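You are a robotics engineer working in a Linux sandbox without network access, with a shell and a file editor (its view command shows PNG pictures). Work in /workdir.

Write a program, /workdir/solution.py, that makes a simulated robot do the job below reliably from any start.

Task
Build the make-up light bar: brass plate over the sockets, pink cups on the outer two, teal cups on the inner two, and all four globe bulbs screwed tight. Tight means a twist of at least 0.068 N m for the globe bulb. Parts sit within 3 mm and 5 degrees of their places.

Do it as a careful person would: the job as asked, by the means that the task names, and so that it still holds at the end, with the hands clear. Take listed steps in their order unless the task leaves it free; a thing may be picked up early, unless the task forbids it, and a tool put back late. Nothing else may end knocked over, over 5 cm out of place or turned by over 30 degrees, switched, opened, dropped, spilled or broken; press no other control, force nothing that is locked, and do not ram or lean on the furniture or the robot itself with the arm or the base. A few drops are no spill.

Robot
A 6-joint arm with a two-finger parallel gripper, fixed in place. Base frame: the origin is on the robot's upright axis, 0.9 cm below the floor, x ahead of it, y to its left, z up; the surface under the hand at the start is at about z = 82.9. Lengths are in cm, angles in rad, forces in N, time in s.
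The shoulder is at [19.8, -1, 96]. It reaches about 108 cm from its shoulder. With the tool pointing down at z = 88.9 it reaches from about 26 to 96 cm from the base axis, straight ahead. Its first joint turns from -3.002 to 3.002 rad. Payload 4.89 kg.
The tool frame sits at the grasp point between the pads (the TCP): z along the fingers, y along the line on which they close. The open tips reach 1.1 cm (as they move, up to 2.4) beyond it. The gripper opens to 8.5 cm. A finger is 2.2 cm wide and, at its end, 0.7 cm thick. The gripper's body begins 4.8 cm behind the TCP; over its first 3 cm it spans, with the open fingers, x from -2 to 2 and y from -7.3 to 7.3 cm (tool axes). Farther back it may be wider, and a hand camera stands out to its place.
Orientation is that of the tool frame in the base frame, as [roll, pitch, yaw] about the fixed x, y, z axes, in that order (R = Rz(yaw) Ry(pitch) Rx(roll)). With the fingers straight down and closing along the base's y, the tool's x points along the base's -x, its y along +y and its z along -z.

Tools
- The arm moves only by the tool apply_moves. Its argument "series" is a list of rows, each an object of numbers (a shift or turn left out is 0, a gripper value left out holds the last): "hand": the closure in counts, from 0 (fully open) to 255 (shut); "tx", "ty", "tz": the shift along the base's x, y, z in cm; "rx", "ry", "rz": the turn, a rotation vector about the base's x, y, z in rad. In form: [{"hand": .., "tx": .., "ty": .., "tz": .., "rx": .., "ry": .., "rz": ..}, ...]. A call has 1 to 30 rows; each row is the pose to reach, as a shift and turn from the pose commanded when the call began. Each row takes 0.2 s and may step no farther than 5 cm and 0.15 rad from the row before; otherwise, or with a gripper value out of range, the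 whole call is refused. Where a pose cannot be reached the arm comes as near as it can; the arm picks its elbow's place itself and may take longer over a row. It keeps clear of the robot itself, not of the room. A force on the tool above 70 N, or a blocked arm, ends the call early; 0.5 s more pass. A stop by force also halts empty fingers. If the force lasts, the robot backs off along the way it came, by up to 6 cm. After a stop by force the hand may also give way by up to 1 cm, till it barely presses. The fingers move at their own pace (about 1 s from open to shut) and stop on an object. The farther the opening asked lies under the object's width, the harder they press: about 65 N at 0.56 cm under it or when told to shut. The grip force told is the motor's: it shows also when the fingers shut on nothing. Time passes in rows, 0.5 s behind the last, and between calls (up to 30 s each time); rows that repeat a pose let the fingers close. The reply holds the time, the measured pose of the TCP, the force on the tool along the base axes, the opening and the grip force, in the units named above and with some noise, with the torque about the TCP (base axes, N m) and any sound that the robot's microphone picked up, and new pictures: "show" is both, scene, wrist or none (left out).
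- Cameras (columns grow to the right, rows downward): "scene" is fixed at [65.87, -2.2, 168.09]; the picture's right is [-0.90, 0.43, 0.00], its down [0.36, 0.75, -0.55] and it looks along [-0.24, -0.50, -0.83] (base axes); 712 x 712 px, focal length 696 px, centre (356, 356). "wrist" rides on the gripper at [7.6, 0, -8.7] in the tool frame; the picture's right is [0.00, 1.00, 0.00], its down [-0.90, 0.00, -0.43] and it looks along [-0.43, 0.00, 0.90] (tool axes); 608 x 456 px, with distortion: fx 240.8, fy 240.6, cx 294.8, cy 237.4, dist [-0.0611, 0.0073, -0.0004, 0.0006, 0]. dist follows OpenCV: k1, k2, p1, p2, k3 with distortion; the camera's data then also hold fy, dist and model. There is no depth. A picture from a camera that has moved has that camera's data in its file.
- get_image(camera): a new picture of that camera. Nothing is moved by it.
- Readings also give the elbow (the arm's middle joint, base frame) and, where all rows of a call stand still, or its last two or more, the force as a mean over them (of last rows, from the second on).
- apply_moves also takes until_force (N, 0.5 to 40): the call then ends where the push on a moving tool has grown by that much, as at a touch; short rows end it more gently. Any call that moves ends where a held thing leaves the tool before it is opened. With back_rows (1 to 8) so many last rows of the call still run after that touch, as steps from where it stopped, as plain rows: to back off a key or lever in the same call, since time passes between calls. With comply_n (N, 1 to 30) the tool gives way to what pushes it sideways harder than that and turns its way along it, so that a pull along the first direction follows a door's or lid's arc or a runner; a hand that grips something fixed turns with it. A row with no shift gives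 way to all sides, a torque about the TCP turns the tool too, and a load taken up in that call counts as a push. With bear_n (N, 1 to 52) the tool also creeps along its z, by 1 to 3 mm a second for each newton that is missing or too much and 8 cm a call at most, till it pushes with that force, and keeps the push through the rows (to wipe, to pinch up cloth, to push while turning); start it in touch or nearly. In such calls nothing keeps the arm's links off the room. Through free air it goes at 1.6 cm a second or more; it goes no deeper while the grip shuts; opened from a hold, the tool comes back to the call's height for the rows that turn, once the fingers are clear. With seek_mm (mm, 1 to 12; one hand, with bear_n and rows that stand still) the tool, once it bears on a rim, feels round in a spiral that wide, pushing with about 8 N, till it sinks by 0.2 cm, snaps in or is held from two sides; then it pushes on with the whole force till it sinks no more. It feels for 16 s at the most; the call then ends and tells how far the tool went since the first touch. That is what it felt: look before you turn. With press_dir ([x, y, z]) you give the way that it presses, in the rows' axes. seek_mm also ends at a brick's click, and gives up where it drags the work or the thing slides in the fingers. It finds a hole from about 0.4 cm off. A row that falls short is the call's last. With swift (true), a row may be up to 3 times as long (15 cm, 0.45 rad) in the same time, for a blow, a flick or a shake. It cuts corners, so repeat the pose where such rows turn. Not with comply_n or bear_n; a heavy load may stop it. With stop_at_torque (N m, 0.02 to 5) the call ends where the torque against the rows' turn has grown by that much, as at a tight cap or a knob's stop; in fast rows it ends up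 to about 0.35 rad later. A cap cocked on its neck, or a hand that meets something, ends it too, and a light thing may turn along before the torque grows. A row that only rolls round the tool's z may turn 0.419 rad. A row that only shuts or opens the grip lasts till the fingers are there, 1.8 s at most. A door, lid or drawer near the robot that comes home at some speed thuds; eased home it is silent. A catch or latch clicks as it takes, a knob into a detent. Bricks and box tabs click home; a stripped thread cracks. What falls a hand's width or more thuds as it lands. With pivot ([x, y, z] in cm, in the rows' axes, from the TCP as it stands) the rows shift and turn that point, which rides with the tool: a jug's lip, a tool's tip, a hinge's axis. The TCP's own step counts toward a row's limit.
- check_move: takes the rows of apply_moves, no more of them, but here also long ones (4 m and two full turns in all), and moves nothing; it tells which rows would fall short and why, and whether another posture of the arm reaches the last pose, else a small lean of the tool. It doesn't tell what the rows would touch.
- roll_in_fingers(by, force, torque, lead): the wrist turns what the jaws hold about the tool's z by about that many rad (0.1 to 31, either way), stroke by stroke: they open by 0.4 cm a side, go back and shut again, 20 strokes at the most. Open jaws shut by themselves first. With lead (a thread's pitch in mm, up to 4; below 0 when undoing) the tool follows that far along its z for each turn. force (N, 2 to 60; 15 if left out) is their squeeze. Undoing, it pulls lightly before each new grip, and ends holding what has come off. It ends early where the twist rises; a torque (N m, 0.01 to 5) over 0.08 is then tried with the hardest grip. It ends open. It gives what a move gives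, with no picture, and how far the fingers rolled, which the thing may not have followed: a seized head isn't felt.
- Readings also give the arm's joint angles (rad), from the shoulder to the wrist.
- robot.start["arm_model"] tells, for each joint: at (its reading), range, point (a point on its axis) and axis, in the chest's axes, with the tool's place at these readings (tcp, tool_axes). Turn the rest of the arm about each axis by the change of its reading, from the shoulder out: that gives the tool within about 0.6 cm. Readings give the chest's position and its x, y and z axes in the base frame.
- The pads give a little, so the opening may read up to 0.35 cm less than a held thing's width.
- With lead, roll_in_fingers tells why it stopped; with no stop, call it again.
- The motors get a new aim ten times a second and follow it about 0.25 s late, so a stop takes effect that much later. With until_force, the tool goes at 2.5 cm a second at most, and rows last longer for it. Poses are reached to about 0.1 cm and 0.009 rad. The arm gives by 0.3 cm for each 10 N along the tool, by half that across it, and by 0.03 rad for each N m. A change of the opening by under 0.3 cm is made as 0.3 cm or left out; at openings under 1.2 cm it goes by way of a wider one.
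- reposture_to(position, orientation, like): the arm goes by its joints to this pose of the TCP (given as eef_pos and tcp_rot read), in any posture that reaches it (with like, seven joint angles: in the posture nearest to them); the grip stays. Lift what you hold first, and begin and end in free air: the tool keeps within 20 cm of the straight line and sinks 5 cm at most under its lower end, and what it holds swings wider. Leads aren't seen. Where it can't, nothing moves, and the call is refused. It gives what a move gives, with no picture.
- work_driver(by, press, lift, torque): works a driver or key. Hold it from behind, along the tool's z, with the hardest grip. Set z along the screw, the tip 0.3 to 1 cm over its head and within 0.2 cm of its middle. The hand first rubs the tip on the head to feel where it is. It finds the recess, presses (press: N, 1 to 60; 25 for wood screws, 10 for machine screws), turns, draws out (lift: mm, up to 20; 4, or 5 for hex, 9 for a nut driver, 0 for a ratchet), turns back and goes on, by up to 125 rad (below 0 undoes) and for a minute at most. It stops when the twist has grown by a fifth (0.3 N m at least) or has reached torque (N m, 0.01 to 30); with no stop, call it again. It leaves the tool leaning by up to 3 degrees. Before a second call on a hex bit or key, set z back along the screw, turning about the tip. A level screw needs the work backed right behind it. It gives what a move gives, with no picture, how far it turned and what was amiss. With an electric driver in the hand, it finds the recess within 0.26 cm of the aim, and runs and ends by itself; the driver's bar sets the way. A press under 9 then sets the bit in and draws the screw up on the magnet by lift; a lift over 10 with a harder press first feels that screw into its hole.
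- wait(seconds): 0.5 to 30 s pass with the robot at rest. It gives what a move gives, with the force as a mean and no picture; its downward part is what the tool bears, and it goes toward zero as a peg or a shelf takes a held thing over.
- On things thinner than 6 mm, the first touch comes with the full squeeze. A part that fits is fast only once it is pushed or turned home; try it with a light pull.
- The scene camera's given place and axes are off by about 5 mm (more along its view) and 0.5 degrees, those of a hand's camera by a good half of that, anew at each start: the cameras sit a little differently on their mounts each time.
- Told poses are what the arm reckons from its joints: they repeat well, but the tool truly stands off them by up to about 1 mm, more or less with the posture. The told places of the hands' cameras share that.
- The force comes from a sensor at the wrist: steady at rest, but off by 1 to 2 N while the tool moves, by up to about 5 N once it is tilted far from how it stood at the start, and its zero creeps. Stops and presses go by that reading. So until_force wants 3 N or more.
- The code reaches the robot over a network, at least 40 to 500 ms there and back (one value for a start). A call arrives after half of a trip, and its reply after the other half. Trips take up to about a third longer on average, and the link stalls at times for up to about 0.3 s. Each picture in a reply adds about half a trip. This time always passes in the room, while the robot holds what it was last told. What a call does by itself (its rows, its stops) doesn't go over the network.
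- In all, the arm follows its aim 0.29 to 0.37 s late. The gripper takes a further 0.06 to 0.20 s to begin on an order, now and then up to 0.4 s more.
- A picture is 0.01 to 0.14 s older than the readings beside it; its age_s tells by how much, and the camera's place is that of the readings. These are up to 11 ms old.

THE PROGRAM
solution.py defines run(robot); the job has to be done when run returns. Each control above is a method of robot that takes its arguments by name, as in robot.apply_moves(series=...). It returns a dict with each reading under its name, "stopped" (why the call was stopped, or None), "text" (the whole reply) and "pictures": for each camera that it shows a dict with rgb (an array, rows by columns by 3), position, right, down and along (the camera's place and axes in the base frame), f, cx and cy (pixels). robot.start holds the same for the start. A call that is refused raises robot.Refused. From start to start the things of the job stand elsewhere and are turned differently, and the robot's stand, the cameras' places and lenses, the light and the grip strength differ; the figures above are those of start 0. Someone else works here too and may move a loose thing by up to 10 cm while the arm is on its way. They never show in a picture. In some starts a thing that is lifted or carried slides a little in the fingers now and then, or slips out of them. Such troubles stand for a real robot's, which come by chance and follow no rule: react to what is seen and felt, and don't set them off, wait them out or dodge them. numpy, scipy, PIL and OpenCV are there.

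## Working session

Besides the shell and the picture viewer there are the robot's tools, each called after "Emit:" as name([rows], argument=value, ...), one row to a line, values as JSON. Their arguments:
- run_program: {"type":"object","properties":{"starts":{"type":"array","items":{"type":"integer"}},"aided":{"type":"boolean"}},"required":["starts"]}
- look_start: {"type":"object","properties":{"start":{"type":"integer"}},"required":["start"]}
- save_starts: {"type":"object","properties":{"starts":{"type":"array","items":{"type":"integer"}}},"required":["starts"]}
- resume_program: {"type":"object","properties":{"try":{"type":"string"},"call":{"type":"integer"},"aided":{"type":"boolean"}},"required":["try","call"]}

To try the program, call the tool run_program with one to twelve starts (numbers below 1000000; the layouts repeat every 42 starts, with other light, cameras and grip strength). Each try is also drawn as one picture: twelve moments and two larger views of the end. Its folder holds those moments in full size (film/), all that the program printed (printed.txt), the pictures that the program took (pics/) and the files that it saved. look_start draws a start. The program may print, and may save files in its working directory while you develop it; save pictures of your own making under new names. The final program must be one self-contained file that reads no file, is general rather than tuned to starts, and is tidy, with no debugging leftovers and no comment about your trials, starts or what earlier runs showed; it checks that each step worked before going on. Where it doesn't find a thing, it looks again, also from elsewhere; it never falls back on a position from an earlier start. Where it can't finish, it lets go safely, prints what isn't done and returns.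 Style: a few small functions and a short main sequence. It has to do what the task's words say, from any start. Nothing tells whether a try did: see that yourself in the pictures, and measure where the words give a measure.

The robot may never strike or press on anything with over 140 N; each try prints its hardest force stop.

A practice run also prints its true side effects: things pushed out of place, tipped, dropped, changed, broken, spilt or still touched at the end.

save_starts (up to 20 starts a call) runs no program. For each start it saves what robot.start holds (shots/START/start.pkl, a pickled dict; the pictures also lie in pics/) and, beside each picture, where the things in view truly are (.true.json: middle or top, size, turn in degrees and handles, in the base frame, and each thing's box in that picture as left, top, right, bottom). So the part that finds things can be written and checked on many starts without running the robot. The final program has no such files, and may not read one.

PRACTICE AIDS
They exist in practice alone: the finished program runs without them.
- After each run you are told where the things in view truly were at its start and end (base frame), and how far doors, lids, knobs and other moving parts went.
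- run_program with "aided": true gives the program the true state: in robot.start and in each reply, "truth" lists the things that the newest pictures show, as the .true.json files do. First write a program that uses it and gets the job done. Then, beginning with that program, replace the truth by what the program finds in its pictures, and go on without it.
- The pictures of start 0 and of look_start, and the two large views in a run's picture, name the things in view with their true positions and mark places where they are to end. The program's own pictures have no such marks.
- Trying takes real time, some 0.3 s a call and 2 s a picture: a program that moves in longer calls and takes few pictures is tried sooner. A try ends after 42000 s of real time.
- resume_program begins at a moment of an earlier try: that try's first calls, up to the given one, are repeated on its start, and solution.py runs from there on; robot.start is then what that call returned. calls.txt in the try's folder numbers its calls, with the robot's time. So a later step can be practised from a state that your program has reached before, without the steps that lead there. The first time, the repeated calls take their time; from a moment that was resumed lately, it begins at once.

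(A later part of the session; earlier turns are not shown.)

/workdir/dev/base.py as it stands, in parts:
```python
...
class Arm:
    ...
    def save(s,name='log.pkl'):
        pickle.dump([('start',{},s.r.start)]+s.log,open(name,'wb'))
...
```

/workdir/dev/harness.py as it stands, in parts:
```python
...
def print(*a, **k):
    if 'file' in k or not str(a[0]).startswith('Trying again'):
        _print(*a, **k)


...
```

Emit:
run_program(starts=[1000,1001,1002,1003,1004,1005,1006,1007,1008,1009,1010,1011], aided=false)

```text
start 1000: the program ran to its end; ended at 882 s after 426 calls; force stops 0; side effects: none; picture: runs/038_start1000/film.png
truly, at the start (base frame, cm): brass cover plate middle [44.2, -60.1, 83.8], turned -172.0 degrees; fluted socket cup middle [73.6, -36.8, 82.8], turned -51.0 degrees; fluted socket cup middle [76.4, -52.3, 84.0], turned -172.0 degrees; fluted socket cup middle [78.2, -65.4, 84.0], turned -172.0 degrees; fluted socket cup middle [77.3, -58.8, 84.0], turned -172.0 degrees; globe bulb middle [54.6, -67.9, 87.4], turned -172.0 degrees; globe bulb middle [46.6, -69.0, 87.4], turned -172.0 degrees; globe bulb middle [38.7, -70.1, 87.4], turned -172.0 degrees; globe bulb middle [30.8, -71.2, 87.4], turned -172.0 degrees; curling wand switch middle [14.5, -63.2, 86.3], turned to -0.0 degrees (shut 0.0, open 50.0); light bar base middle [43.0, -51.2, 85.3], turned -172.0 degrees; curling wand middle [4.7, -65.1, 83.7], turned -172.0 degrees; lavender oil bottle pump middle [-2.2, -77.0, 97.5], slid to -0.0 (shut 0.0, open 1.4); rechargeable cell middle [15.9, -73.7, 82.7], turned -152.0 degrees
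truly, at the end (base frame, cm): brass cover plate middle [43.0, -51.2, 84.8], turned -172.0 degrees; fluted socket cup middle [30.4, -53.0, 86.5], turned -93.0 degrees; fluted socket cup middle [38.8, -51.8, 86.5], turned 153.0 degrees; fluted socket cup middle [47.2, -50.6, 86.5], turned 157.0 degrees; fluted socket cup middle [55.6, -49.5, 86.5], turned 156.0 degrees; globe bulb middle [55.6, -49.4, 89.8], turned 166.0 degrees; globe bulb middle [47.2, -50.6, 89.8], turned 176.0 degrees; globe bulb middle [38.8, -51.7, 89.8], turned 176.0 degrees; globe bulb middle [30.4, -52.9, 89.8], turned -174.0 degrees; light bar base middle [43.0, -51.1, 85.3], turned -172.0 degrees; light bar work board middle [53.8, -58.8, 83.5], turned -172.0 degrees; wax heat dial middle [68.1, -71.1, 85.8], turned to 0.0 degrees (shut 0.0, open 140.0); wax warmer middle [69.3, -79.8, 85.6], turned -172.0 degrees; nail lamp button middle [43.5, -86.4, 92.7], slid to -0.0 (shut 0.0, open 0.3); roller heater switch middle [83.4, -71.8, 84.7], turned to -0.0 degrees (shut 0.0, open 50.0); hair dryer middle [90.6, -58.7, 85.4], turned -172.0 degrees
truly, parts that move: curling wand switch turns from 0 (shut) to 50 (open) degrees: -0 at the start, -0 to -0 on the way, -0 at the end; lavender oil bottle pump slides from 0 (shut) to 14 (open) mm: -0 at the start, -0 to -0 on the way, -0 at the end; nail lamp button slides from 0 (shut) to 3 (open) mm: -0 at the start, -0 to -0 on the way, -0 at the end; wax heat dial turns from 0 (shut) to 140 (open) degrees: 0 at the start, 0 to 0 on the way, 0 at the end; roller heater switch turns from 0 (shut) to 50 (open) degrees: -0 at the start, -0 to -0 on the way, -0 at the end; hair dryer switch turns from 0 (shut) to 50 (open) degrees: -0 at the start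, -0 to -0 on the way, -0 at the end; roller heater lid turns from 0 (shut) to 95 (open) degrees: -0 at the start, -0 to -0 on the way, -0 at the end; sprung minus contact slides from 0 (shut) to 4 (open) mm: -0 at the start, -0 to -0 on the way, -0 at the end
The light bar is built.

start 1001: the program ran to its end; ended at 927 s after 418 calls; force stops 0; side effects: none; picture: runs/038_start1001/film.png
truly, at the start (base frame, cm): brass cover plate middle [67.4, 14.4, 84.7], turned -102.0 degrees; fluted socket cup middle [56.6, 47.5, 83.8], turned -143.0 degrees; fluted socket cup middle [70.8, 47.4, 85.0], turned -102.0 degrees; fluted socket cup middle [83.7, 44.7, 85.0], turned -102.0 degrees; fluted socket cup middle [77.2, 46.1, 85.0], turned -102.0 degrees; globe bulb middle [78.2, 21.6, 88.3], turned -102.0 degrees; globe bulb middle [76.6, 13.7, 88.3], turned -102.0 degrees; globe bulb middle [75.0, 5.9, 88.3], turned -102.0 degrees; globe bulb middle [73.4, -1.9, 88.3], turned -102.0 degrees; light bar base middle [58.5, 16.2, 86.3], turned -102.0 degrees; light bar work board middle [69.3, 23.9, 84.5], turned -102.0 degrees; curling wand switch middle [60.4, -14.6, 87.2], turned to -0.0 degrees (shut 0.0, open 50.0)
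truly, at the end (base frame, cm): brass cover plate middle [58.6, 16.3, 85.7], turned -102.0 degrees; fluted socket cup middle [56.0, 3.8, 87.5], turned 173.0 degrees; fluted socket cup middle [57.6, 12.1, 87.5], turned -136.0 degrees; fluted socket cup middle [59.4, 20.4, 87.5], turned -134.0 degrees; fluted socket cup middle [61.2, 28.7, 87.5], turned -137.0 degrees; globe bulb middle [61.1, 28.7, 90.8], turned -123.0 degrees; globe bulb middle [59.4, 20.4, 90.8], turned -113.0 degrees; globe bulb middle [57.6, 12.1, 90.8], turned -103.0 degrees; globe bulb middle [55.9, 3.8, 90.8], turned -103.0 degrees; light bar base middle [58.5, 16.3, 86.3], turned -102.0 degrees; light bar work board middle [69.3, 23.9, 84.5], turned -102.0 degrees; wax heat dial middle [85.7, 33.3, 86.8], turned to 0.0 degrees (shut 0.0, open 140.0); wax warmer middle [94.4, 31.5, 86.5], turned -102.0 degrees; nail lamp button middle [92.0, 5.0, 93.7], slid to -0.0 (shut 0.0, open 0.3); roller heater switch middle [91.4, 47.4, 85.6], turned to -0.0 degrees (shut 0.0, open 50.0); hair dryer middle [81.6, 58.6, 86.4], turned -102.0 degrees
truly, parts that move: curling wand switch turns from 0 (shut) to 50 (open) degrees: -0 at the start, -0 to -0 on the way, -0 at the end; nail lamp button slides from 0 (shut) to 3 (open) mm: -0 at the start, -0 to -0 on the way, -0 at the end; wax heat dial turns from 0 (shut) to 140 (open) degrees: 0 at the start, 0 to 0 on the way, 0 at the end; roller heater switch turns from 0 (shut) to 50 (open) degrees: -0 at the start, -0 to -0 on the way, -0 at the end; hair dryer switch turns from 0 (shut) to 50 (open) degrees: -0 at the start, -0 to -0 on the way, -0 at the end; roller heater lid turns from 0 (shut) to 95 (open) degrees: -0 at the start, -0 to -0 on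 the way, -0 at the end; sprung minus contact slides from 0 (shut) to 4 (open) mm: -0 at the start, -0 to -0 on the way, -0 at the end
The light bar is built.

start 1002: the program ran to its end; ended at 958 s after 421 calls; force stops 0; side effects: none; picture: runs/038_start1002/film.png
truly, at the start (base frame, cm): brass cover plate middle [63.6, 13.2, 83.6], turned -100.0 degrees; fluted socket cup middle [57.3, 51.1, 83.5], turned 127.0 degrees; fluted socket cup middle [65.9, 46.3, 83.8], turned -100.0 degrees; fluted socket cup middle [78.9, 44.0, 83.8], turned -100.0 degrees; fluted socket cup middle [72.4, 45.2, 83.8], turned -100.0 degrees; globe bulb middle [74.2, 20.7, 87.2], turned -100.0 degrees; globe bulb middle [72.9, 12.8, 87.2], turned -100.0 degrees; globe bulb middle [71.5, 4.9, 87.2], turned -100.0 degrees; globe bulb middle [70.2, -3.0, 87.2], turned -100.0 degrees; light bar base middle [54.7, 14.7, 85.1], turned -100.0 degrees; hair dryer middle [76.3, 57.9, 85.2], turned -100.0 degrees; light bar work board middle [65.2, 22.7, 83.3], turned -100.0 degrees
truly, at the end (base frame, cm): brass cover plate middle [54.7, 14.7, 84.6], turned -100.0 degrees; fluted socket cup middle [56.8, 27.3, 86.3], turned 142.0 degrees; fluted socket cup middle [54.0, 10.5, 86.3], turned -140.0 degrees; fluted socket cup middle [55.4, 18.9, 86.3], turned -134.0 degrees; fluted socket cup middle [52.5, 2.1, 86.3], turned -134.0 degrees; globe bulb middle [56.9, 27.3, 89.6], turned -119.0 degrees; globe bulb middle [55.4, 18.9, 89.6], turned -109.0 degrees; globe bulb middle [54.0, 10.5, 89.6], turned -100.0 degrees; globe bulb middle [52.5, 2.1, 89.6], turned -100.0 degrees; light bar base middle [54.7, 14.7, 85.1], turned -100.0 degrees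; light bar work board middle [65.2, 22.7, 83.3], turned -100.0 degrees; wax heat dial middle [81.4, 32.7, 85.6], turned to 0.0 degrees (shut 0.0, open 140.0); wax warmer middle [90.0, 31.2, 85.4], turned -100.0 degrees; nail lamp button middle [88.5, 4.6, 92.5], slid to -0.0 (shut 0.0, open 0.3); roller heater switch middle [86.6, 47.0, 84.5], turned to -0.0 degrees (shut 0.0, open 50.0); hair dryer middle [76.3, 57.9, 85.2], turned -100.0 degrees
truly, parts that move: wax heat dial turns from 0 (shut) to 140 (open) degrees: 0 at the start, 0 to 0 on the way, 0 at the end; hair dryer switch turns from 0 (shut) to 50 (open) degrees: -0 at the start, -0 to -0 on the way, -0 at the end; roller heater switch turns from 0 (shut) to 50 (open) degrees: -0 at the start, -0 to -0 on the way, -0 at the end; nail lamp button slides from 0 (shut) to 3 (open) mm: -0 at the start, -0 to -0 on the way, -0 at the end; curling wand switch turns from 0 (shut) to 50 (open) degrees: -0 at the start, -0 to -0 on the way, -0 at the end; roller heater lid turns from 0 (shut) to 95 (open) degrees: -0 at the start, -0 to -0 on the way, -0 at the end; sprung minus contact slides from 0 (shut) to 4 (open) mm: -0 at the start, -0 to -0 on the way, -0 at the end
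The light bar is built.

start 1003: the program ran to its end; ended at 812 s after 420 calls; force stops 0; side effects: none; picture: runs/038_start1003/film.png
truly, at the start (base frame, cm): brass cover plate middle [53.1, 42.8, 84.2], turned -82.0 degrees; fluted socket cup middle [38.5, 74.0, 84.4], turned -82.0 degrees; fluted socket cup middle [45.0, 75.0, 84.4], turned -82.0 degrees; fluted socket cup middle [58.1, 76.9, 84.4], turned -82.0 degrees; fluted socket cup middle [51.6, 75.9, 84.4], turned -82.0 degrees; globe bulb middle [60.8, 53.2, 87.8], turned -82.0 degrees; globe bulb middle [62.0, 45.3, 87.8], turned -82.0 degrees; globe bulb middle [63.1, 37.4, 87.8], turned -82.0 degrees; globe bulb middle [64.3, 29.5, 87.8], turned -82.0 degrees; light bar base middle [44.2, 41.5, 85.7], turned -82.0 degrees; light bar work board middle [51.7, 52.4, 83.9], turned -82.0 degrees
truly, at the end (base frame, cm): brass cover plate middle [44.1, 41.5, 85.2], turned -82.0 degrees; fluted socket cup middle [45.9, 28.9, 86.9], turned -131.0 degrees; fluted socket cup middle [44.7, 37.4, 86.9], turned -128.0 degrees; fluted socket cup middle [43.5, 45.8, 86.9], turned -124.0 degrees; fluted socket cup middle [42.3, 54.2, 86.9], turned -124.0 degrees; globe bulb middle [42.3, 54.2, 90.2], turned -103.0 degrees; globe bulb middle [43.5, 45.8, 90.2], turned -104.0 degrees; globe bulb middle [44.7, 37.3, 90.2], turned -93.0 degrees; globe bulb middle [45.9, 28.9, 90.2], turned -94.0 degrees; light bar base middle [44.1, 41.6, 85.7], turned -82.0 degrees; light bar work board middle [51.7, 52.4, 83.9], turned -82.0 degrees; wax heat dial middle [63.9, 66.8, 86.2], turned to 0.0 degrees (shut 0.0, open 140.0); wax warmer middle [72.6, 68.1, 86.0], turned -82.0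 degrees; nail lamp button middle [79.4, 42.3, 93.1], slid to -0.0 (shut 0.0, open 0.3); roller heater switch middle [64.5, 82.0, 85.0], turned to -0.0 degrees (shut 0.0, open 50.0); hair dryer middle [51.4, 89.2, 85.8], turned -82.0 degrees
truly, parts that move: nail lamp button slides from 0 (shut) to 3 (open) mm: -0 at the start, -0 to -0 on the way, -0 at the end; wax heat dial turns from 0 (shut) to 140 (open) degrees: 0 at the start, 0 to 0 on the way, 0 at the end; curling wand switch turns from 0 (shut) to 50 (open) degrees: -0 at the start, -0 to -0 on the way, -0 at the end; roller heater switch turns from 0 (shut) to 50 (open) degrees: -0 at the start, -0 to -0 on the way, -0 at the end; hair dryer switch turns from 0 (shut) to 50 (open) degrees: -0 at the start, -0 to -0 on the way, -0 at the end; roller heater lid turns from 0 (shut) to 95 (open) degrees: -0 at the start, -0 to -0 on the way, -0 at the end; sprung minus contact slides from 0 (shut) to 4 (open) mm: -0 at the start, -0 to -0 on the way, -0 at the end
The light bar is built.

start 1004: the program ran to its end; ended at 1003 s after 418 calls; force stops 0; side effects: none; picture: runs/038_start1004/film.png
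truly, at the start (base frame, cm): brass cover plate middle [32.4, -65.1, 84.7], turned 173.0 degrees; fluted socket cup middle [75.2, -55.4, 83.7], turned 159.0 degrees; fluted socket cup middle [65.5, -66.0, 84.9], turned 173.0 degrees; fluted socket cup middle [63.9, -79.1, 84.9], turned 173.0 degrees; fluted socket cup middle [64.7, -72.5, 84.9], turned 173.0 degrees; globe bulb middle [40.3, -75.4, 88.3], turned 173.0 degrees; globe bulb middle [32.4, -74.4, 88.3], turned 173.0 degrees; globe bulb middle [24.5, -73.4, 88.3], turned 173.0 degrees; globe bulb middle [16.5, -72.4, 88.3], turned 173.0 degrees; light bar base middle [33.5, -56.2, 86.2], turned 173.0 degrees; wide middle drawer middle [62.8, -44.9, 72.4], slid to 3.76 (shut 0.0, open 24.0)
truly, at the end (base frame, cm): brass cover plate middle [33.4, -56.3, 85.7], turned 173.0 degrees; fluted socket cup middle [46.0, -57.9, 87.4], turned 103.0 degrees; fluted socket cup middle [29.2, -55.7, 87.4], turned 129.0 degrees; fluted socket cup middle [37.6, -56.8, 87.4], turned 133.0 degrees; fluted socket cup middle [20.8, -54.6, 87.4], turned 130.0 degrees; globe bulb middle [46.1, -57.8, 90.7], turned 146.0 degrees; globe bulb middle [37.6, -56.7, 90.7], turned 156.0 degrees; globe bulb middle [29.2, -55.7, 90.7], turned 165.0 degrees; globe bulb middle [20.8, -54.6, 90.7], turned 165.0 degrees; light bar base middle [33.4, -56.2, 86.2], turned 173.0 degrees; light bar work board middle [41.9, -66.3, 84.4], turned 173.0 degrees; wax heat dial middle [52.6, -82.0, 86.7], turned to 0.0 degrees (shut 0.0, open 140.0); wax warmer middle [51.5, -90.7, 86.5], turned 173.0 degrees; wide middle drawer middle [62.8, -44.9, 72.4], slid to 3.76 (shut 0.0, open 24.0); nail lamp button middle [24.8, -90.3, 93.6],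 slid to -0.0 (shut 0.0, open 0.3); roller heater switch middle [67.1, -86.6, 85.5], turned to -0.0 degrees (shut 0.0, open 50.0)
truly, parts that move: wide middle drawer slides from 0 (shut) to 240 (open) mm: 37.6 at the start, 37.6 to 37.6 on the way, 37.6 at the end; nail lamp button slides from 0 (shut) to 3 (open) mm: -0 at the start, -0 to -0 on the way, -0 at the end; wax heat dial turns from 0 (shut) to 140 (open) degrees: 0 at the start, 0 to 0 on the way, 0 at the end; curling wand switch turns from 0 (shut) to 50 (open) degrees: -0 at the start, -0 to -0 on the way, -0 at the end; roller drawer slides from 0 (shut) to 240 (open) mm: 0 at the start, 0 to 0 on the way, 0 at the end; roller heater switch turns from 0 (shut) to 50 (open) degrees: -0 at the start, -0 to -0 on the way, -0 at the end; hair dryer switch turns from 0 (shut) to 50 (open) degrees: -0 at the start, -0 to -0 on the way, -0 at the end; roller heater lid turns from 0 (shut) to 95 (open) degrees: -0 at the start, -0 to -0 on the way, -0 at the end
The light bar is built.

start 1005: the program ran to its end; ended at 842 s after 443 calls; force stops 0; side effects: none; picture: runs/038_start1005/film.png
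truly, at the start (base frame, cm): brass cover plate middle [68.9, 13.9, 83.2], turned -95.0 degrees; fluted socket cup middle [55.6, 53.3, 82.3], turned -136.0 degrees; fluted socket cup middle [68.3, 47.1, 83.5], turned -95.0 degrees; fluted socket cup middle [81.5, 46.0, 83.5], turned -95.0 degrees; fluted socket cup middle [74.9, 46.5, 83.5], turned -95.0 degrees; globe bulb middle [78.8, 22.3, 86.8], turned -95.0 degrees; globe bulb middle [78.1, 14.4, 86.8], turned -95.0 degrees; globe bulb middle [77.5, 6.4, 86.8], turned -95.0 degrees; globe bulb middle [76.8, -1.6, 86.8], turned -95.0 degrees; light bar base middle [59.9, 14.7, 84.8], turned -95.0 degrees
truly, at the end (base frame, cm): brass cover plate middle [59.9, 14.7, 84.2], turned -95.0 degrees; fluted socket cup middle [61.0, 27.4, 86.0], turned 178.0 degrees; fluted socket cup middle [59.6, 10.5, 86.0], turned -129.0 degrees; fluted socket cup middle [60.3, 19.0, 86.0], turned -126.0 degrees; fluted socket cup middle [58.8, 2.1, 86.0], turned -130.0 degrees; globe bulb middle [60.9, 27.5, 89.3], turned -110.0 degrees; globe bulb middle [60.2, 19.0, 89.3], turned -100.0 degrees; globe bulb middle [59.5, 10.5, 89.3], turned -90.0 degrees; globe bulb middle [58.8, 2.0, 89.3], turned -90.0 degrees; light bar base middle [59.9, 14.7, 84.8], turned -95.0 degrees; light bar work board middle [69.7, 23.6, 83.0], turned -95.0 degrees; wax heat dial middle [84.9, 34.9, 85.3], turned to 0.0 degrees (shut 0.0, open 140.0); wax warmer middle [93.6, 34.2, 85.0], turned -95.0 degrees; nail lamp button middle [94.4, 7.5, 92.2], slid to -0.0 (shut 0.0, open 0.3); roller heater switch middle [88.8, 49.6, 84.1], turned to -0.0 degrees (shut 0.0, open 50.0); hair dryer middle [77.7, 59.5, 84.8], turned -95.0 degrees
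truly, parts that move: nail lamp button slides from 0 (shut) to 3 (open) mm: -0 at the start, -0 to -0 on the way, -0 at the end; wax heat dial turns from 0 (shut) to 140 (open) degrees: 0 at the start, 0 to 0 on the way, 0 at the end; curling wand switch turns from 0 (shut) to 50 (open) degrees: -0 at the start, -0 to -0 on the way, -0 at the end; roller heater switch turns from 0 (shut) to 50 (open) degrees: -0 at the start, -0 to -0 on the way, -0 at the end; hair dryer switch turns from 0 (shut) to 50 (open) degrees: -0 at the start, -0 to -0 on the way, -0 at the end; roller heater lid turns from 0 (shut) to 95 (open) degrees: -0 at the start, -0 to -0 on the way, -0 at the end; cleaner start button slides from 0 (shut) to 3 (open) mm: -0 at the start, -0 to -0 on the way, -0 at the end; sprung minus contact slides from 0 (shut) to 4 (open) mm: -0 at the start, -0 to -0 on the way, -0 at the end
Trying again: the pink cup is not in the fingers.
The light bar is built.

start 1006: the program ran to its end; ended at 955 s after 474 calls; force stops 0; side effects: none; picture: runs/038_start1006/film.png
truly, at the start (base frame, cm): brass cover plate middle [54.2, -43.1, 84.9], turned -149.0 degrees; fluted socket cup middle [74.9, -10.7, 83.9], turned 58.0 degrees; fluted socket cup middle [80.9, -23.4, 85.1], turned -149.0 degrees; fluted socket cup middle [87.6, -34.8, 85.1], turned -149.0 degrees; fluted socket cup middle [84.2, -29.1, 85.1], turned -149.0 degrees; globe bulb middle [66.8, -46.3, 88.5], turned -149.0 degrees; globe bulb middle [59.9, -50.4, 88.5], turned -149.0 degrees; globe bulb middle [53.0, -54.5, 88.5], turned -149.0 degrees; globe bulb middle [46.1, -58.6, 88.5], turned -149.0 degrees; curling wand switch middle [28.0, -57.4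, 87.4], turned to -0.0 degrees (shut 0.0, open 50.0); curling wand middle [19.7, -63.0, 84.8], turned -149.0 degrees; lavender oil bottle pump middle [17.9, -76.7, 98.6], slid to -0.0 (shut 0.0, open 1.4); rose face cloth middle [-2.5, -52.7, 83.2], its own corners [[-8.5, -69.1, 83.2], [13.3, -59.2, 83.2], [3.4, -37.1, 83.2], [-18.3, -47.1, 83.2]], 100% lying open; rechargeable cell middle [33.3, -66.6, 83.8], turned -129.0 degrees; lavender oil bottle middle [18.2, -77.2, 89.6], turned -149.0 degrees; light bar base middle [49.6, -35.4, 86.4], turned -149.0 degrees
truly, at the end (base frame, cm): brass cover plate middle [49.7, -35.4, 85.9], turned -150.0 degrees; fluted socket cup middle [60.7, -28.9, 87.6], turned 18.0 degrees; fluted socket cup middle [46.0, -37.6, 87.6], turned -179.0 degrees; fluted socket cup middle [53.4, -33.3, 87.6], turned -176.0 degrees; fluted socket cup middle [38.7, -41.8, 87.6], turned 176.0 degrees; globe bulb middle [60.6, -28.9, 90.9], turned -159.0 degrees; globe bulb middle [53.3, -33.2, 90.9], turned -159.0 degrees; globe bulb middle [46.0, -37.5, 90.9], turned -149.0 degrees; globe bulb middle [38.7, -41.8, 90.9], turned -139.0 degrees; light bar base middle [49.7, -35.3, 86.4], turned -150.0 degrees; light bar work board middle [62.5, -38.1, 84.6], turned -149.0 degrees; wax heat dial middle [80.5, -44.0, 86.9], turned to 0.0 degrees (shut 0.0, open 140.0); wax warmer middle [85.0, -51.6, 86.7], turned -149.0 degrees; wide middle drawer middle [66.3, -9.2, 72.6], slid to 2.92 (shut 0.0, open 24.0); nail lamp button middle [63.7, -67.7, 93.8], slid to -0.0 (shut 0.0, open 0.3); roller heater switch middle [94.8, -38.7, 85.8], turned to -0.0 degrees (shut 0.0, open 50.0)
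truly, parts that move: curling wand switch turns from 0 (shut) to 50 (open) degrees: -0 at the start, -0 to -0 on the way, -0 at the end; lavender oil bottle pump slides from 0 (shut) to 14 (open) mm: -0 at the start, -0 to -0 on the way, -0 at the end; roller drawer slides from 0 (shut) to 240 (open) mm: 0 at the start, 0 to 0 on the way, 0 at the end; nail lamp button slides from 0 (shut) to 3 (open) mm: -0 at the start, -0 to -0 on the way, -0 at the end; wax heat dial turns from 0 (shut) to 140 (open) degrees: 0 at the start, 0 to 0 on the way, 0 at the end; wide middle drawer slides from 0 (shut) to 240 (open) mm: 29.2 at the start, 29.2 to 29.2 on the way, 29.2 at the end; roller heater switch turns from 0 (shut) to 50 (open) degrees: -0 at the start, -0 to -0 on the way, -0 at the end; hair dryer switch turns from 0 (shut) to 50 (open) degrees: -0 at the start, -0 to -0 on the way, -0 at the end
Trying again: the pink cup is not in the fingers.
Trying again: the pink cup is not in the fingers.
The light bar is built.

start 1007: the program ran to its end; ended at 882 s after 431 calls; force stops 0; side effects: none; picture: runs/038_start1007/film.png
truly, at the start (base frame, cm): brass cover plate middle [26.3, -70.6, 83.6], turned 174.0 degrees; fluted socket cup middle [58.9, -58.2, 82.6], turned -5.0 degrees; fluted socket cup middle [59.5, -70.9, 83.8], turned 174.0 degrees; fluted socket cup middle [58.1, -84.1, 83.8], turned 174.0 degrees; fluted socket cup middle [58.8, -77.5, 83.8], turned 174.0 degrees; globe bulb middle [34.5, -80.8, 87.2], turned 174.0 degrees; globe bulb middle [26.5, -79.9, 87.2], turned 174.0 degrees; globe bulb middle [18.6, -79.0, 87.2], turned 174.0 degrees; globe bulb middle [10.6, -78.2, 87.2], turned 174.0 degrees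; light bar base middle [27.3, -61.7, 85.1], turned 174.0 degrees; curling wand switch middle [-3.2, -66.4, 86.1], turned to -0.0 degrees (shut 0.0, open 50.0); light bar work board middle [36.0, -71.7, 83.3], turned 174.0 degrees; curling wand middle [-13.2, -65.8, 83.5], turned 174.0 degrees
truly, at the end (base frame, cm): brass cover plate middle [27.3, -61.6, 84.6], turned 174.0 degrees; fluted socket cup middle [40.0, -62.9, 86.3], turned -58.0 degrees; fluted socket cup middle [23.1, -61.1, 86.3], turned 140.0 degrees; fluted socket cup middle [31.5, -62.0, 86.3], turned 140.0 degrees; fluted socket cup middle [14.7, -60.2, 86.3], turned 145.0 degrees; globe bulb middle [39.9, -63.0, 89.6], turned 158.0 degrees; globe bulb middle [31.5, -62.1, 89.6], turned 158.0 degrees; globe bulb middle [23.0, -61.2, 89.6], turned 167.0 degrees; globe bulb middle [14.6, -60.2, 89.6], turned 177.0 degrees; light bar base middle [27.3, -61.6, 85.1], turned 174.0 degrees; light bar work board middle [36.0, -71.7, 83.3], turned 174.0 degrees; wax heat dial middle [46.9, -87.2, 85.6], turned to 0.0 degrees (shut 0.0, open 140.0); wax warmer middle [45.9, -95.9, 85.4], turned 174.0 degrees; nail lamp button middle [19.2, -96.0, 92.5], slid to -0.0 (shut 0.0, open 0.3); roller heater switch middle [61.5, -91.5, 84.5], turned to -0.0 degrees (shut 0.0, open 50.0); hair dryer middle [71.7, -80.7, 85.2], turned 174.0 degrees
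truly, parts that move: curling wand switch turns from 0 (shut) to 50 (open) degrees: -0 at the start, -0 to -0 on the way, -0 at the end; nail lamp button slides from 0 (shut) to 3 (open) mm: -0 at the start, -0 to -0 on the way, -0 at the end; wax heat dial turns from 0 (shut) to 140 (open) degrees: 0 at the start, 0 to 0 on the way, 0 at the end; roller heater switch turns from 0 (shut) to 50 (open) degrees: -0 at the start, -0 to -0 on the way, -0 at the end; hair dryer switch turns from 0 (shut) to 50 (open) degrees: -0 at the start, -0 to -0 on the way, -0 at the end; roller heater lid turns from 0 (shut) to 95 (open) degrees: -0 at the start, -0 to -0 on the way, -0 at the end; sprung minus contact slides from 0 (shut) to 4 (open) mm: -0 at the start, -0 to -0 on the way, -0 at the end
The light bar is built.

start 1008: the program ran to its end; ended at 799 s after 417 calls; force stops 0; side effects: none; picture: runs/038_start1008/film.png
truly, at the start (base frame, cm): brass cover plate middle [40.6, -57.5, 84.9], turned -167.0 degrees; fluted socket cup middle [72.6, -32.1, 83.9], turned -151.0 degrees; fluted socket cup middle [71.9, -46.6, 85.1], turned -167.0 degrees; fluted socket cup middle [75.0, -59.5, 85.1], turned -167.0 degrees; fluted socket cup middle [73.4, -53.1, 85.1], turned -167.0 degrees; globe bulb middle [51.7, -64.3, 88.5], turned -167.0 degrees; globe bulb middle [43.9, -66.1, 88.5], turned -167.0 degrees; globe bulb middle [36.1, -68.0, 88.5], turned -167.0 degrees; globe bulb middle [28.3, -69.8, 88.5], turned -167.0 degrees; light bar base middle [38.5, -48.7, 86.4], turned -167.0 degrees
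truly, at the end (base frame, cm): brass cover plate middle [38.5, -48.7, 85.9], turned -167.0 degrees; fluted socket cup middle [50.9, -45.9, 87.6], turned 171.0 degrees; fluted socket cup middle [34.3, -49.8, 87.6], turned 157.0 degrees; fluted socket cup middle [42.6, -47.8, 87.6], turned 168.0 degrees; fluted socket cup middle [26.1, -51.7, 87.6], turned 160.0 degrees; globe bulb middle [50.9, -45.8, 90.9], turned 177.0 degrees; globe bulb middle [42.6, -47.7, 90.9], turned -173.0 degrees; globe bulb middle [34.3, -49.7, 90.9], turned -163.0 degrees; globe bulb middle [26.0, -51.6, 90.9], turned -164.0 degrees; light bar base middle [38.4, -48.7, 86.4], turned -167.0 degrees; light bar work board middle [50.0, -55.2, 84.6], turned -167.0 degrees; wax heat dial middle [65.5, -66.2, 86.9], turned to 0.0 degrees (shut 0.0, open 140.0); wax warmer middle [67.5, -74.7, 86.7], turned -167.0 degrees; nail lamp button middle [42.4, -83.8, 93.8], slid to -0.0 (shut 0.0, open 0.3); roller heater switch middle [80.7, -65.4, 85.7], turned to -0.0 degrees (shut 0.0, open 50.0); hair dryer middle [86.7, -51.7, 86.5], turned -167.0 degrees
truly, parts that move: nail lamp button slides from 0 (shut) to 3 (open) mm: -0 at the start, -0 to -0 on the way, -0 at the end; wax heat dial turns from 0 (shut) to 140 (open) degrees: 0 at the start, 0 to 0 on the way, 0 at the end; curling wand switch turns from 0 (shut) to 50 (open) degrees: -0 at the start, -0 to -0 on the way, -0 at the end; hair dryer switch turns from 0 (shut) to 50 (open) degrees: -0 at the start, -0 to -0 on the way, -0 at the end; roller heater switch turns from 0 (shut) to 50 (open) degrees: -0 at the start, -0 to -0 on the way, -0 at the end; roller heater lid turns from 0 (shut) to 95 (open) degrees: -0 at the start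, -0 to -0 on the way, -0 at the end; sprung minus contact slides from 0 (shut) to 4 (open) mm: -0 at the start, -0 to -0 on the way, -0 at the end
The light bar is built.

start 1009: the program ran to its end; ended at 842 s after 445 calls; force stops 0; side effects: none; picture: runs/038_start1009/film.png
truly, at the start (base frame, cm): brass cover plate middle [39.2, -58.8, 83.7], turned -166.0 degrees; fluted socket cup middle [71.3, -31.6, 82.7], turned 20.0 degrees; fluted socket cup middle [70.3, -47.4, 83.9], turned -166.0 degrees; fluted socket cup middle [73.6, -60.2, 83.9], turned -166.0 degrees; fluted socket cup middle [71.9, -53.8, 83.9], turned -166.0 degrees; globe bulb middle [50.4, -65.5, 87.3], turned -166.0 degrees; globe bulb middle [42.6, -67.4, 87.3], turned -166.0 degrees; globe bulb middle [34.9, -69.4, 87.3], turned -166.0 degrees; globe bulb middle [27.1, -71.4, 87.3], turned -166.0 degrees; curling wand switch middle [10.1, -65.3, 86.2], turned to -0.0 degrees (shut 0.0, open 50.0); light bar base middle [36.9, -50.1, 85.2], turned -166.0 degrees; curling wand middle [0.5, -68.3, 83.6], turned -166.0 degrees; rechargeable cell middle [12.5, -75.5, 82.6], turned -146.0 degrees; light bar work board middle [48.6, -56.4, 83.4], turned -166.0 degrees; roller drawer middle [11.4, -41.3, 69.5], slid to 3.93 (shut 0.0, open 24.0)
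truly, at the end (base frame, cm): brass cover plate middle [36.9, -49.9, 84.7], turned -166.0 degrees; fluted socket cup middle [49.3, -46.8, 86.4], turned -10.0 degrees; fluted socket cup middle [32.9, -51.0, 86.4], turned 170.0 degrees; fluted socket cup middle [41.1, -48.9, 86.4], turned 166.0 degrees; fluted socket cup middle [24.6, -53.1, 86.4], turned 165.0 degrees; globe bulb middle [49.3, -46.8, 89.7], turned -171.0 degrees; globe bulb middle [41.1, -48.9, 89.7], turned -171.0 degrees; globe bulb middle [32.8, -51.0, 89.7], turned -162.0 degrees; globe bulb middle [24.6, -53.1, 89.7], turned -161.0 degrees; light bar base middle [37.0, -50.0, 85.2], turned -166.0 degrees; light bar work board middle [48.6, -56.4, 83.4], turned -166.0 degrees; wax heat dial middle [64.2, -67.1, 85.7], turned to 0.0 degrees (shut 0.0, open 140.0); wide middle drawer middle [61.0, -32.5, 71.4], slid to 0.0 (shut 0.0, open 24.0); wax warmer middle [66.4, -75.6, 85.5], turned -166.0 degrees; nail lamp button middle [41.5, -85.1, 92.6], slid to -0.0 (shut 0.0, open 0.3); roller heater switch middle [79.4, -66.0, 84.5], turned to -0.0 degrees (shut 0.0, open 50.0)
truly, parts that move: curling wand switch turns from 0 (shut) to 50 (open) degrees: -0 at the start, -0 to -0 on the way, -0 at the end; roller drawer slides from 0 (shut) to 240 (open) mm: 39.3 at the start, 39.3 to 39.3 on the way, 39.3 at the end; nail lamp button slides from 0 (shut) to 3 (open) mm: -0 at the start, -0 to -0 on the way, -0 at the end; wax heat dial turns from 0 (shut) to 140 (open) degrees: 0 at the start, 0 to 0 on the way, 0 at the end; wide middle drawer slides from 0 (shut) to 240 (open) mm: 0 at the start, 0 to 0 on the way, 0 at the end; hair dryer switch turns from 0 (shut) to 50 (open) degrees: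 -0 at the start, -0 to -0 on the way, -0 at the end; roller heater switch turns from 0 (shut) to 50 (open) degrees: -0 at the start, -0 to -0 on the way, -0 at the end; roller heater lid turns from 0 (shut) to 95 (open) degrees: -0 at the start, -0 to -0 on the way, -0 at the end
Trying again: the brass plate is not in the fingers.
The light bar is built.

start 1010: the program ran to its end; ended at 815 s after 418 calls; force stops 0; side effects: none; picture: runs/038_start1010/film.png
truly, at the start (base frame, cm): brass cover plate middle [21.3, -66.1, 84.6], turned 167.0 degrees; fluted socket cup middle [59.0, -58.7, 83.6], turned -140.0 degrees; fluted socket cup middle [54.3, -70.2, 84.8], turned 167.0 degrees; fluted socket cup middle [51.3, -83.1, 84.8], turned 167.0 degrees; fluted socket cup middle [52.8, -76.6, 84.8], turned 167.0 degrees; globe bulb middle [28.3, -77.1, 88.2], turned 167.0 degrees; globe bulb middle [20.5, -75.3, 88.2], turned 167.0 degrees; globe bulb middle [12.7, -73.6, 88.2], turned 167.0 degrees; globe bulb middle [4.9, -71.8, 88.2], turned 167.0 degrees; curling wand switch middle [-7.5, -58.5, 87.1], turned to -0.0 degrees (shut 0.0, open 50.0); curling wand middle [-17.4, -56.8, 84.5], turned 167.0 degrees; rechargeable cell middle [-10.0, -68.8, 83.5], turned -173.0 degrees; lavender oil bottle pump middle [-28.1, -65.5, 98.3], slid to -0.0 (shut 0.0, open 1.4); light bar base middle [23.3, -57.3, 86.1], turned 167.0 degrees; lavender oil bottle middle [-28.2, -66.1, 89.3], turned 167.0 degrees; sprung minus contact middle [-13.6, -80.7, 85.1], slid to -0.0 (shut 0.0, open 0.4)
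truly, at the end (base frame, cm): brass cover plate middle [23.5, -57.3, 85.6], turned 167.0 degrees; fluted socket cup middle [35.8, -60.2, 87.3], turned -178.0 degrees; fluted socket cup middle [19.3, -56.4, 87.3], turned 125.0 degrees; fluted socket cup middle [27.6, -58.3, 87.3], turned 133.0 degrees; fluted socket cup middle [11.0, -54.5, 87.3], turned 133.0 degrees; globe bulb middle [35.8, -60.1, 90.6], turned 144.0 degrees; globe bulb middle [27.6, -58.2, 90.6], turned 155.0 degrees; globe bulb middle [19.3, -56.3, 90.6], turned 164.0 degrees; globe bulb middle [11.0, -54.5, 90.6], turned 165.0 degrees; light bar base middle [23.4, -57.3, 86.1], turned 167.0 degrees; light bar work board middle [30.8, -68.2, 84.3], turned 167.0 degrees; wax heat dial middle [39.8, -84.9, 86.6], turned to 0.0 degrees (shut 0.0, open 140.0); wax warmer middle [37.9, -93.5, 86.4], turned 167.0 degrees; wide middle drawer middle [53.4, -50.0, 72.3], slid to 2.76 (shut 0.0, open 24.0); nail lamp button middle [11.4, -90.5, 93.5], slid to -0.0 (shut 0.0, open 0.3); roller heater switch middle [53.9, -90.9, 85.5], turned to -0.0 degrees (shut 0.0, open 50.0)
truly, parts that move: curling wand switch turns from 0 (shut) to 50 (open) degrees: -0 at the start, -0 to -0 on the way, -0 at the end; lavender oil bottle pump slides from 0 (shut) to 14 (open) mm: -0 at the start, -0 to -0 on the way, -0 at the end; sprung minus contact slides from 0 (shut) to 4 (open) mm: -0 at the start, -0 to -0 on the way, -0 at the end; nail lamp button slides from 0 (shut) to 3 (open) mm: -0 at the start, -0 to -0 on the way, -0 at the end; wax heat dial turns from 0 (shut) to 140 (open) degrees: 0 at the start, 0 to 0 on the way, 0 at the end; roller drawer slides from 0 (shut) to 240 (open) mm: 0 at the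 start, 0 to 0 on the way, 0 at the end; wide middle drawer slides from 0 (shut) to 240 (open) mm: 27.6 at the start, 27.6 to 27.6 on the way, 27.6 at the end; roller heater switch turns from 0 (shut) to 50 (open) degrees: -0 at the start, -0 to -0 on the way, -0 at the end
The light bar is built.

start 1011: the program ran to its end; ended at 855 s after 415 calls; force stops 0; side effects: none; picture: runs/038_start1011/film.png
truly, at the start (base frame, cm): brass cover plate middle [29.9, -62.9, 83.7], turned 179.0 degrees; fluted socket cup middle [67.7, -45.9, 82.8], turned 147.0 degrees; fluted socket cup middle [63.0, -60.4, 84.0], turned 179.0 degrees; fluted socket cup middle [62.7, -73.6, 84.0], turned 179.0 degrees; fluted socket cup middle [62.9, -67.0, 84.0], turned 179.0 degrees; globe bulb middle [38.9, -72.3, 87.3], turned 179.0 degrees; globe bulb middle [30.9, -72.1, 87.3], turned 179.0 degrees; globe bulb middle [22.9, -71.9, 87.3], turned 179.0 degrees; globe bulb middle [14.9, -71.7, 87.3], turned 179.0 degrees; light bar base middle [30.2, -53.9, 85.3], turned 179.0 degrees; light bar work board middle [39.6, -63.1, 83.5], turned 179.0 degrees; curling wand switch middle [0.2, -61.2, 86.2], turned to -0.0 degrees (shut 0.0, open 50.0)
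truly, at the end (base frame, cm): brass cover plate middle [30.1, -53.9, 84.7], turned 178.0 degrees; fluted socket cup middle [42.8, -54.3, 86.5], turned 102.0 degrees; fluted socket cup middle [25.9, -53.8, 86.5], turned 148.0 degrees; fluted socket cup middle [34.4, -54.1, 86.5], turned 147.0 degrees; fluted socket cup middle [17.4, -53.5, 86.5], turned 150.0 degrees; globe bulb middle [42.9, -54.2, 89.8], turned 167.0 degrees; globe bulb middle [34.4, -54.0, 89.8], turned 167.0 degrees; globe bulb middle [25.9, -53.8, 89.8], turned 177.0 degrees; globe bulb middle [17.4, -53.5, 89.8], turned 177.0 degrees; light bar base middle [30.1, -53.9, 85.3], turned 178.0 degrees; light bar work board middle [39.6, -63.1, 83.5], turned 179.0 degrees; wax heat dial middle [51.8, -77.6, 85.8], turned to 0.0 degrees (shut 0.0, open 140.0); wax warmer middle [51.6, -86.4, 85.5], turned 179.0 degrees; nail lamp button middle [25.0, -88.8, 92.7], slid to -0.0 (shut 0.0, open 0.3); roller heater switch middle [66.7, -80.7, 84.6], turned to -0.0 degrees (shut 0.0, open 50.0); hair dryer middle [76.0, -69.0, 85.4], turned 179.0 degrees
truly, parts that move: curling wand switch turns from 0 (shut) to 50 (open) degrees: -0 at the start, -0 to -0 on the way, -0 at the end; nail lamp button slides from 0 (shut) to 3 (open) mm: -0 at the start, -0 to -0 on the way, -0 at the end; wax heat dial turns from 0 (shut) to 140 (open) degrees: 0 at the start, 0 to 0 on the way, 0 at the end; roller heater switch turns from 0 (shut) to 50 (open) degrees: -0 at the start, -0 to -0 on the way, -0 at the end; hair dryer switch turns from 0 (shut) to 50 (open) degrees: -0 at the start, -0 to -0 on the way, -0 at the end; roller heater lid turns from 0 (shut) to 95 (open) degrees: -0 at the start, -0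 to -0 on the way, -0 at the end; sprung minus contact slides from 0 (shut) to 4 (open) mm: -0 at the start, -0 to -0 on the way, -0 at the end
The light bar is built.
```

```bash
cd /workdir && ls runs/038_start1000 runs/038_start1000/film; python - <<'E'
from PIL import Image
import glob
for f in sorted(glob.glob('runs/038_start1000/film/*')): print(f, Image.open(f).size)
E
head -5 runs/038_start1000/calls.txt | cut -c1-600; cat dev/calls.py
```

```text
runs/038_start1000:
calls.txt
film
film.png
pics
printed.txt
solution.py

runs/038_start1000/film:
00_0s.png
01_40s.png
02_67s.png
03_111s.png
04_164s.png
05_208s.png
06_291s.png
07_362s.png
08_509s.png
09_703s.png
10_783s.png
11_882s.png
runs/038_start1000/film/00_0s.png (640, 400)
runs/038_start1000/film/01_40s.png (640, 400)
runs/038_start1000/film/02_67s.png (640, 400)
runs/038_start1000/film/03_111s.png (640, 400)
runs/038_start1000/film/04_164s.png (640, 400)
runs/038_start1000/film/05_208s.png (640, 400)
runs/038_start1000/film/06_291s.png (640, 400)
runs/038_start1000/film/07_362s.png (640, 400)
runs/038_start1000/film/08_509s.png (640, 400)
runs/038_start1000/film/09_703s.png (640, 400)
runs/038_start1000/film/10_783s.png (640, 400)
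runs/038_start1000/film/11_882s.png (640, 400)
1 1.8 s apply_moves
2 1.9 s check_move
3 5.7 s apply_moves
4 6.0 s check_move
5 7.5 s apply_moves
from lib import *
np.set_printoptions(precision=1)
L=load(sys.argv[1])
for i in range(int(sys.argv[2]),min(len(L),int(sys.argv[3]))):
    n,k,r=L[i]
    if n=='apply_moves':
        e=k['series'][-1]
        print(i,r['clock'],len(k['series']),np.array([e.get(a,0) for a in ('tx','ty','tz')]),'->',np.array(r['eef_pos']),'lean %.2f'%(np.pi-toolof(r).tilt()),r['width'],r['gripper_force'],r['contact_force'],(r['stopped'] or '')[:70], np.array(r['joint angles']) if len(sys.argv)>4 else '')
```

View /workdir/runs/038_start1006/film.png

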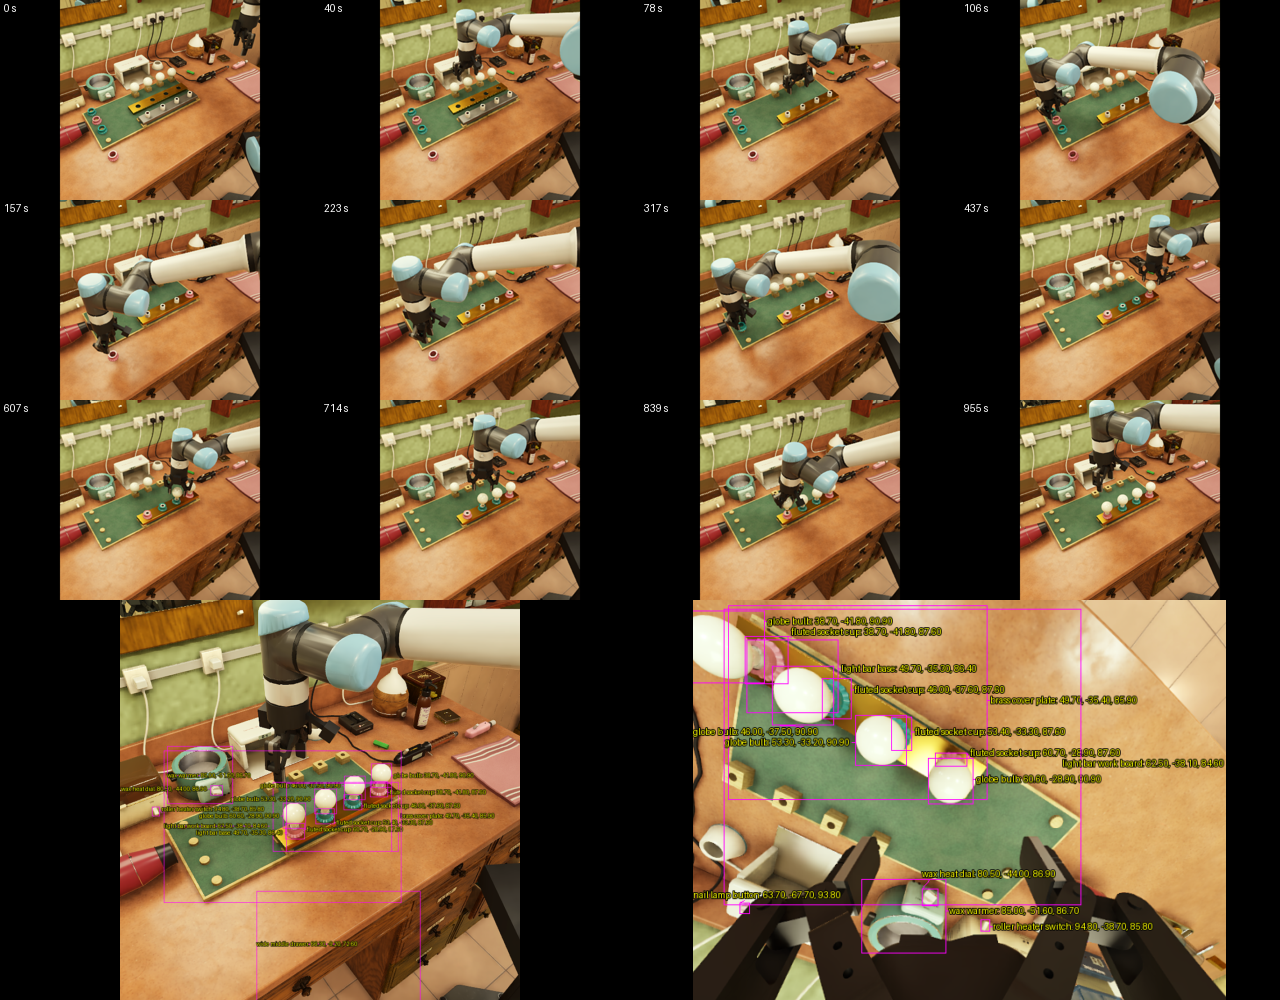

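```bash
cd /workdir && python - <<'E'
from PIL import Image, ImageDraw
import glob
W=Image.new('RGB',(4*460,3*260))
for i,s in enumerate(range(1000,1012)):
    f=sorted(glob.glob(f'runs/038_start{s}/pics/*wrist.png'))[-2]
    im=Image.open(f).crop((0,0,608,344)).resize((460,260))
    ImageDraw.Draw(im).text((5,5),str(s),fill='red')
    W.paste(im,(i%4*460,i//4*260))
W.save('/tmp/ends.png')
E
for s in 1005 1006 1009 1007; do ls runs/038_start$s/pics | grep -c png; done; ls runs/038_start1006/pics | head -60 | tr '\n' ' '; cat runs/038_start1006/printed.txt
```

```text
79
86
79
77
000_scene.json 000_scene.png 000_wrist.json 000_wrist.png 003_wrist.json 003_wrist.png 006_wrist.json 006_wrist.png 008_wrist.json 008_wrist.png 011_wrist.json 011_wrist.png 013_wrist.json 013_wrist.png 016_wrist.json 016_wrist.png 018_wrist.json 018_wrist.png 021_wrist.json 021_wrist.png 024_wrist.json 024_wrist.png 028_wrist.json 028_wrist.png 031_wrist.json 031_wrist.png 044_wrist.json 044_wrist.png 054_wrist.json 054_wrist.png 057_wrist.json 057_wrist.png 061_wrist.json 061_wrist.png 065_wrist.json 065_wrist.png 067_wrist.json 067_wrist.png 080_wrist.json 080_wrist.png 090_wrist.json 090_wrist.png 092_wrist.json 092_wrist.png 096_wrist.json 096_wrist.png 100_wrist.json 100_wrist.png 102_wrist.json 102_wrist.png 117_wrist.json 117_wrist.png 119_wrist.json 119_wrist.png 122_wrist.json 122_wrist.png 125_wrist.json 125_wrist.png 129_wrist.json 129_wrist.png Trying again: the pink cup is not in the fingers.
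Trying again: the pink cup is not in the fingers.
The light bar is built.
```

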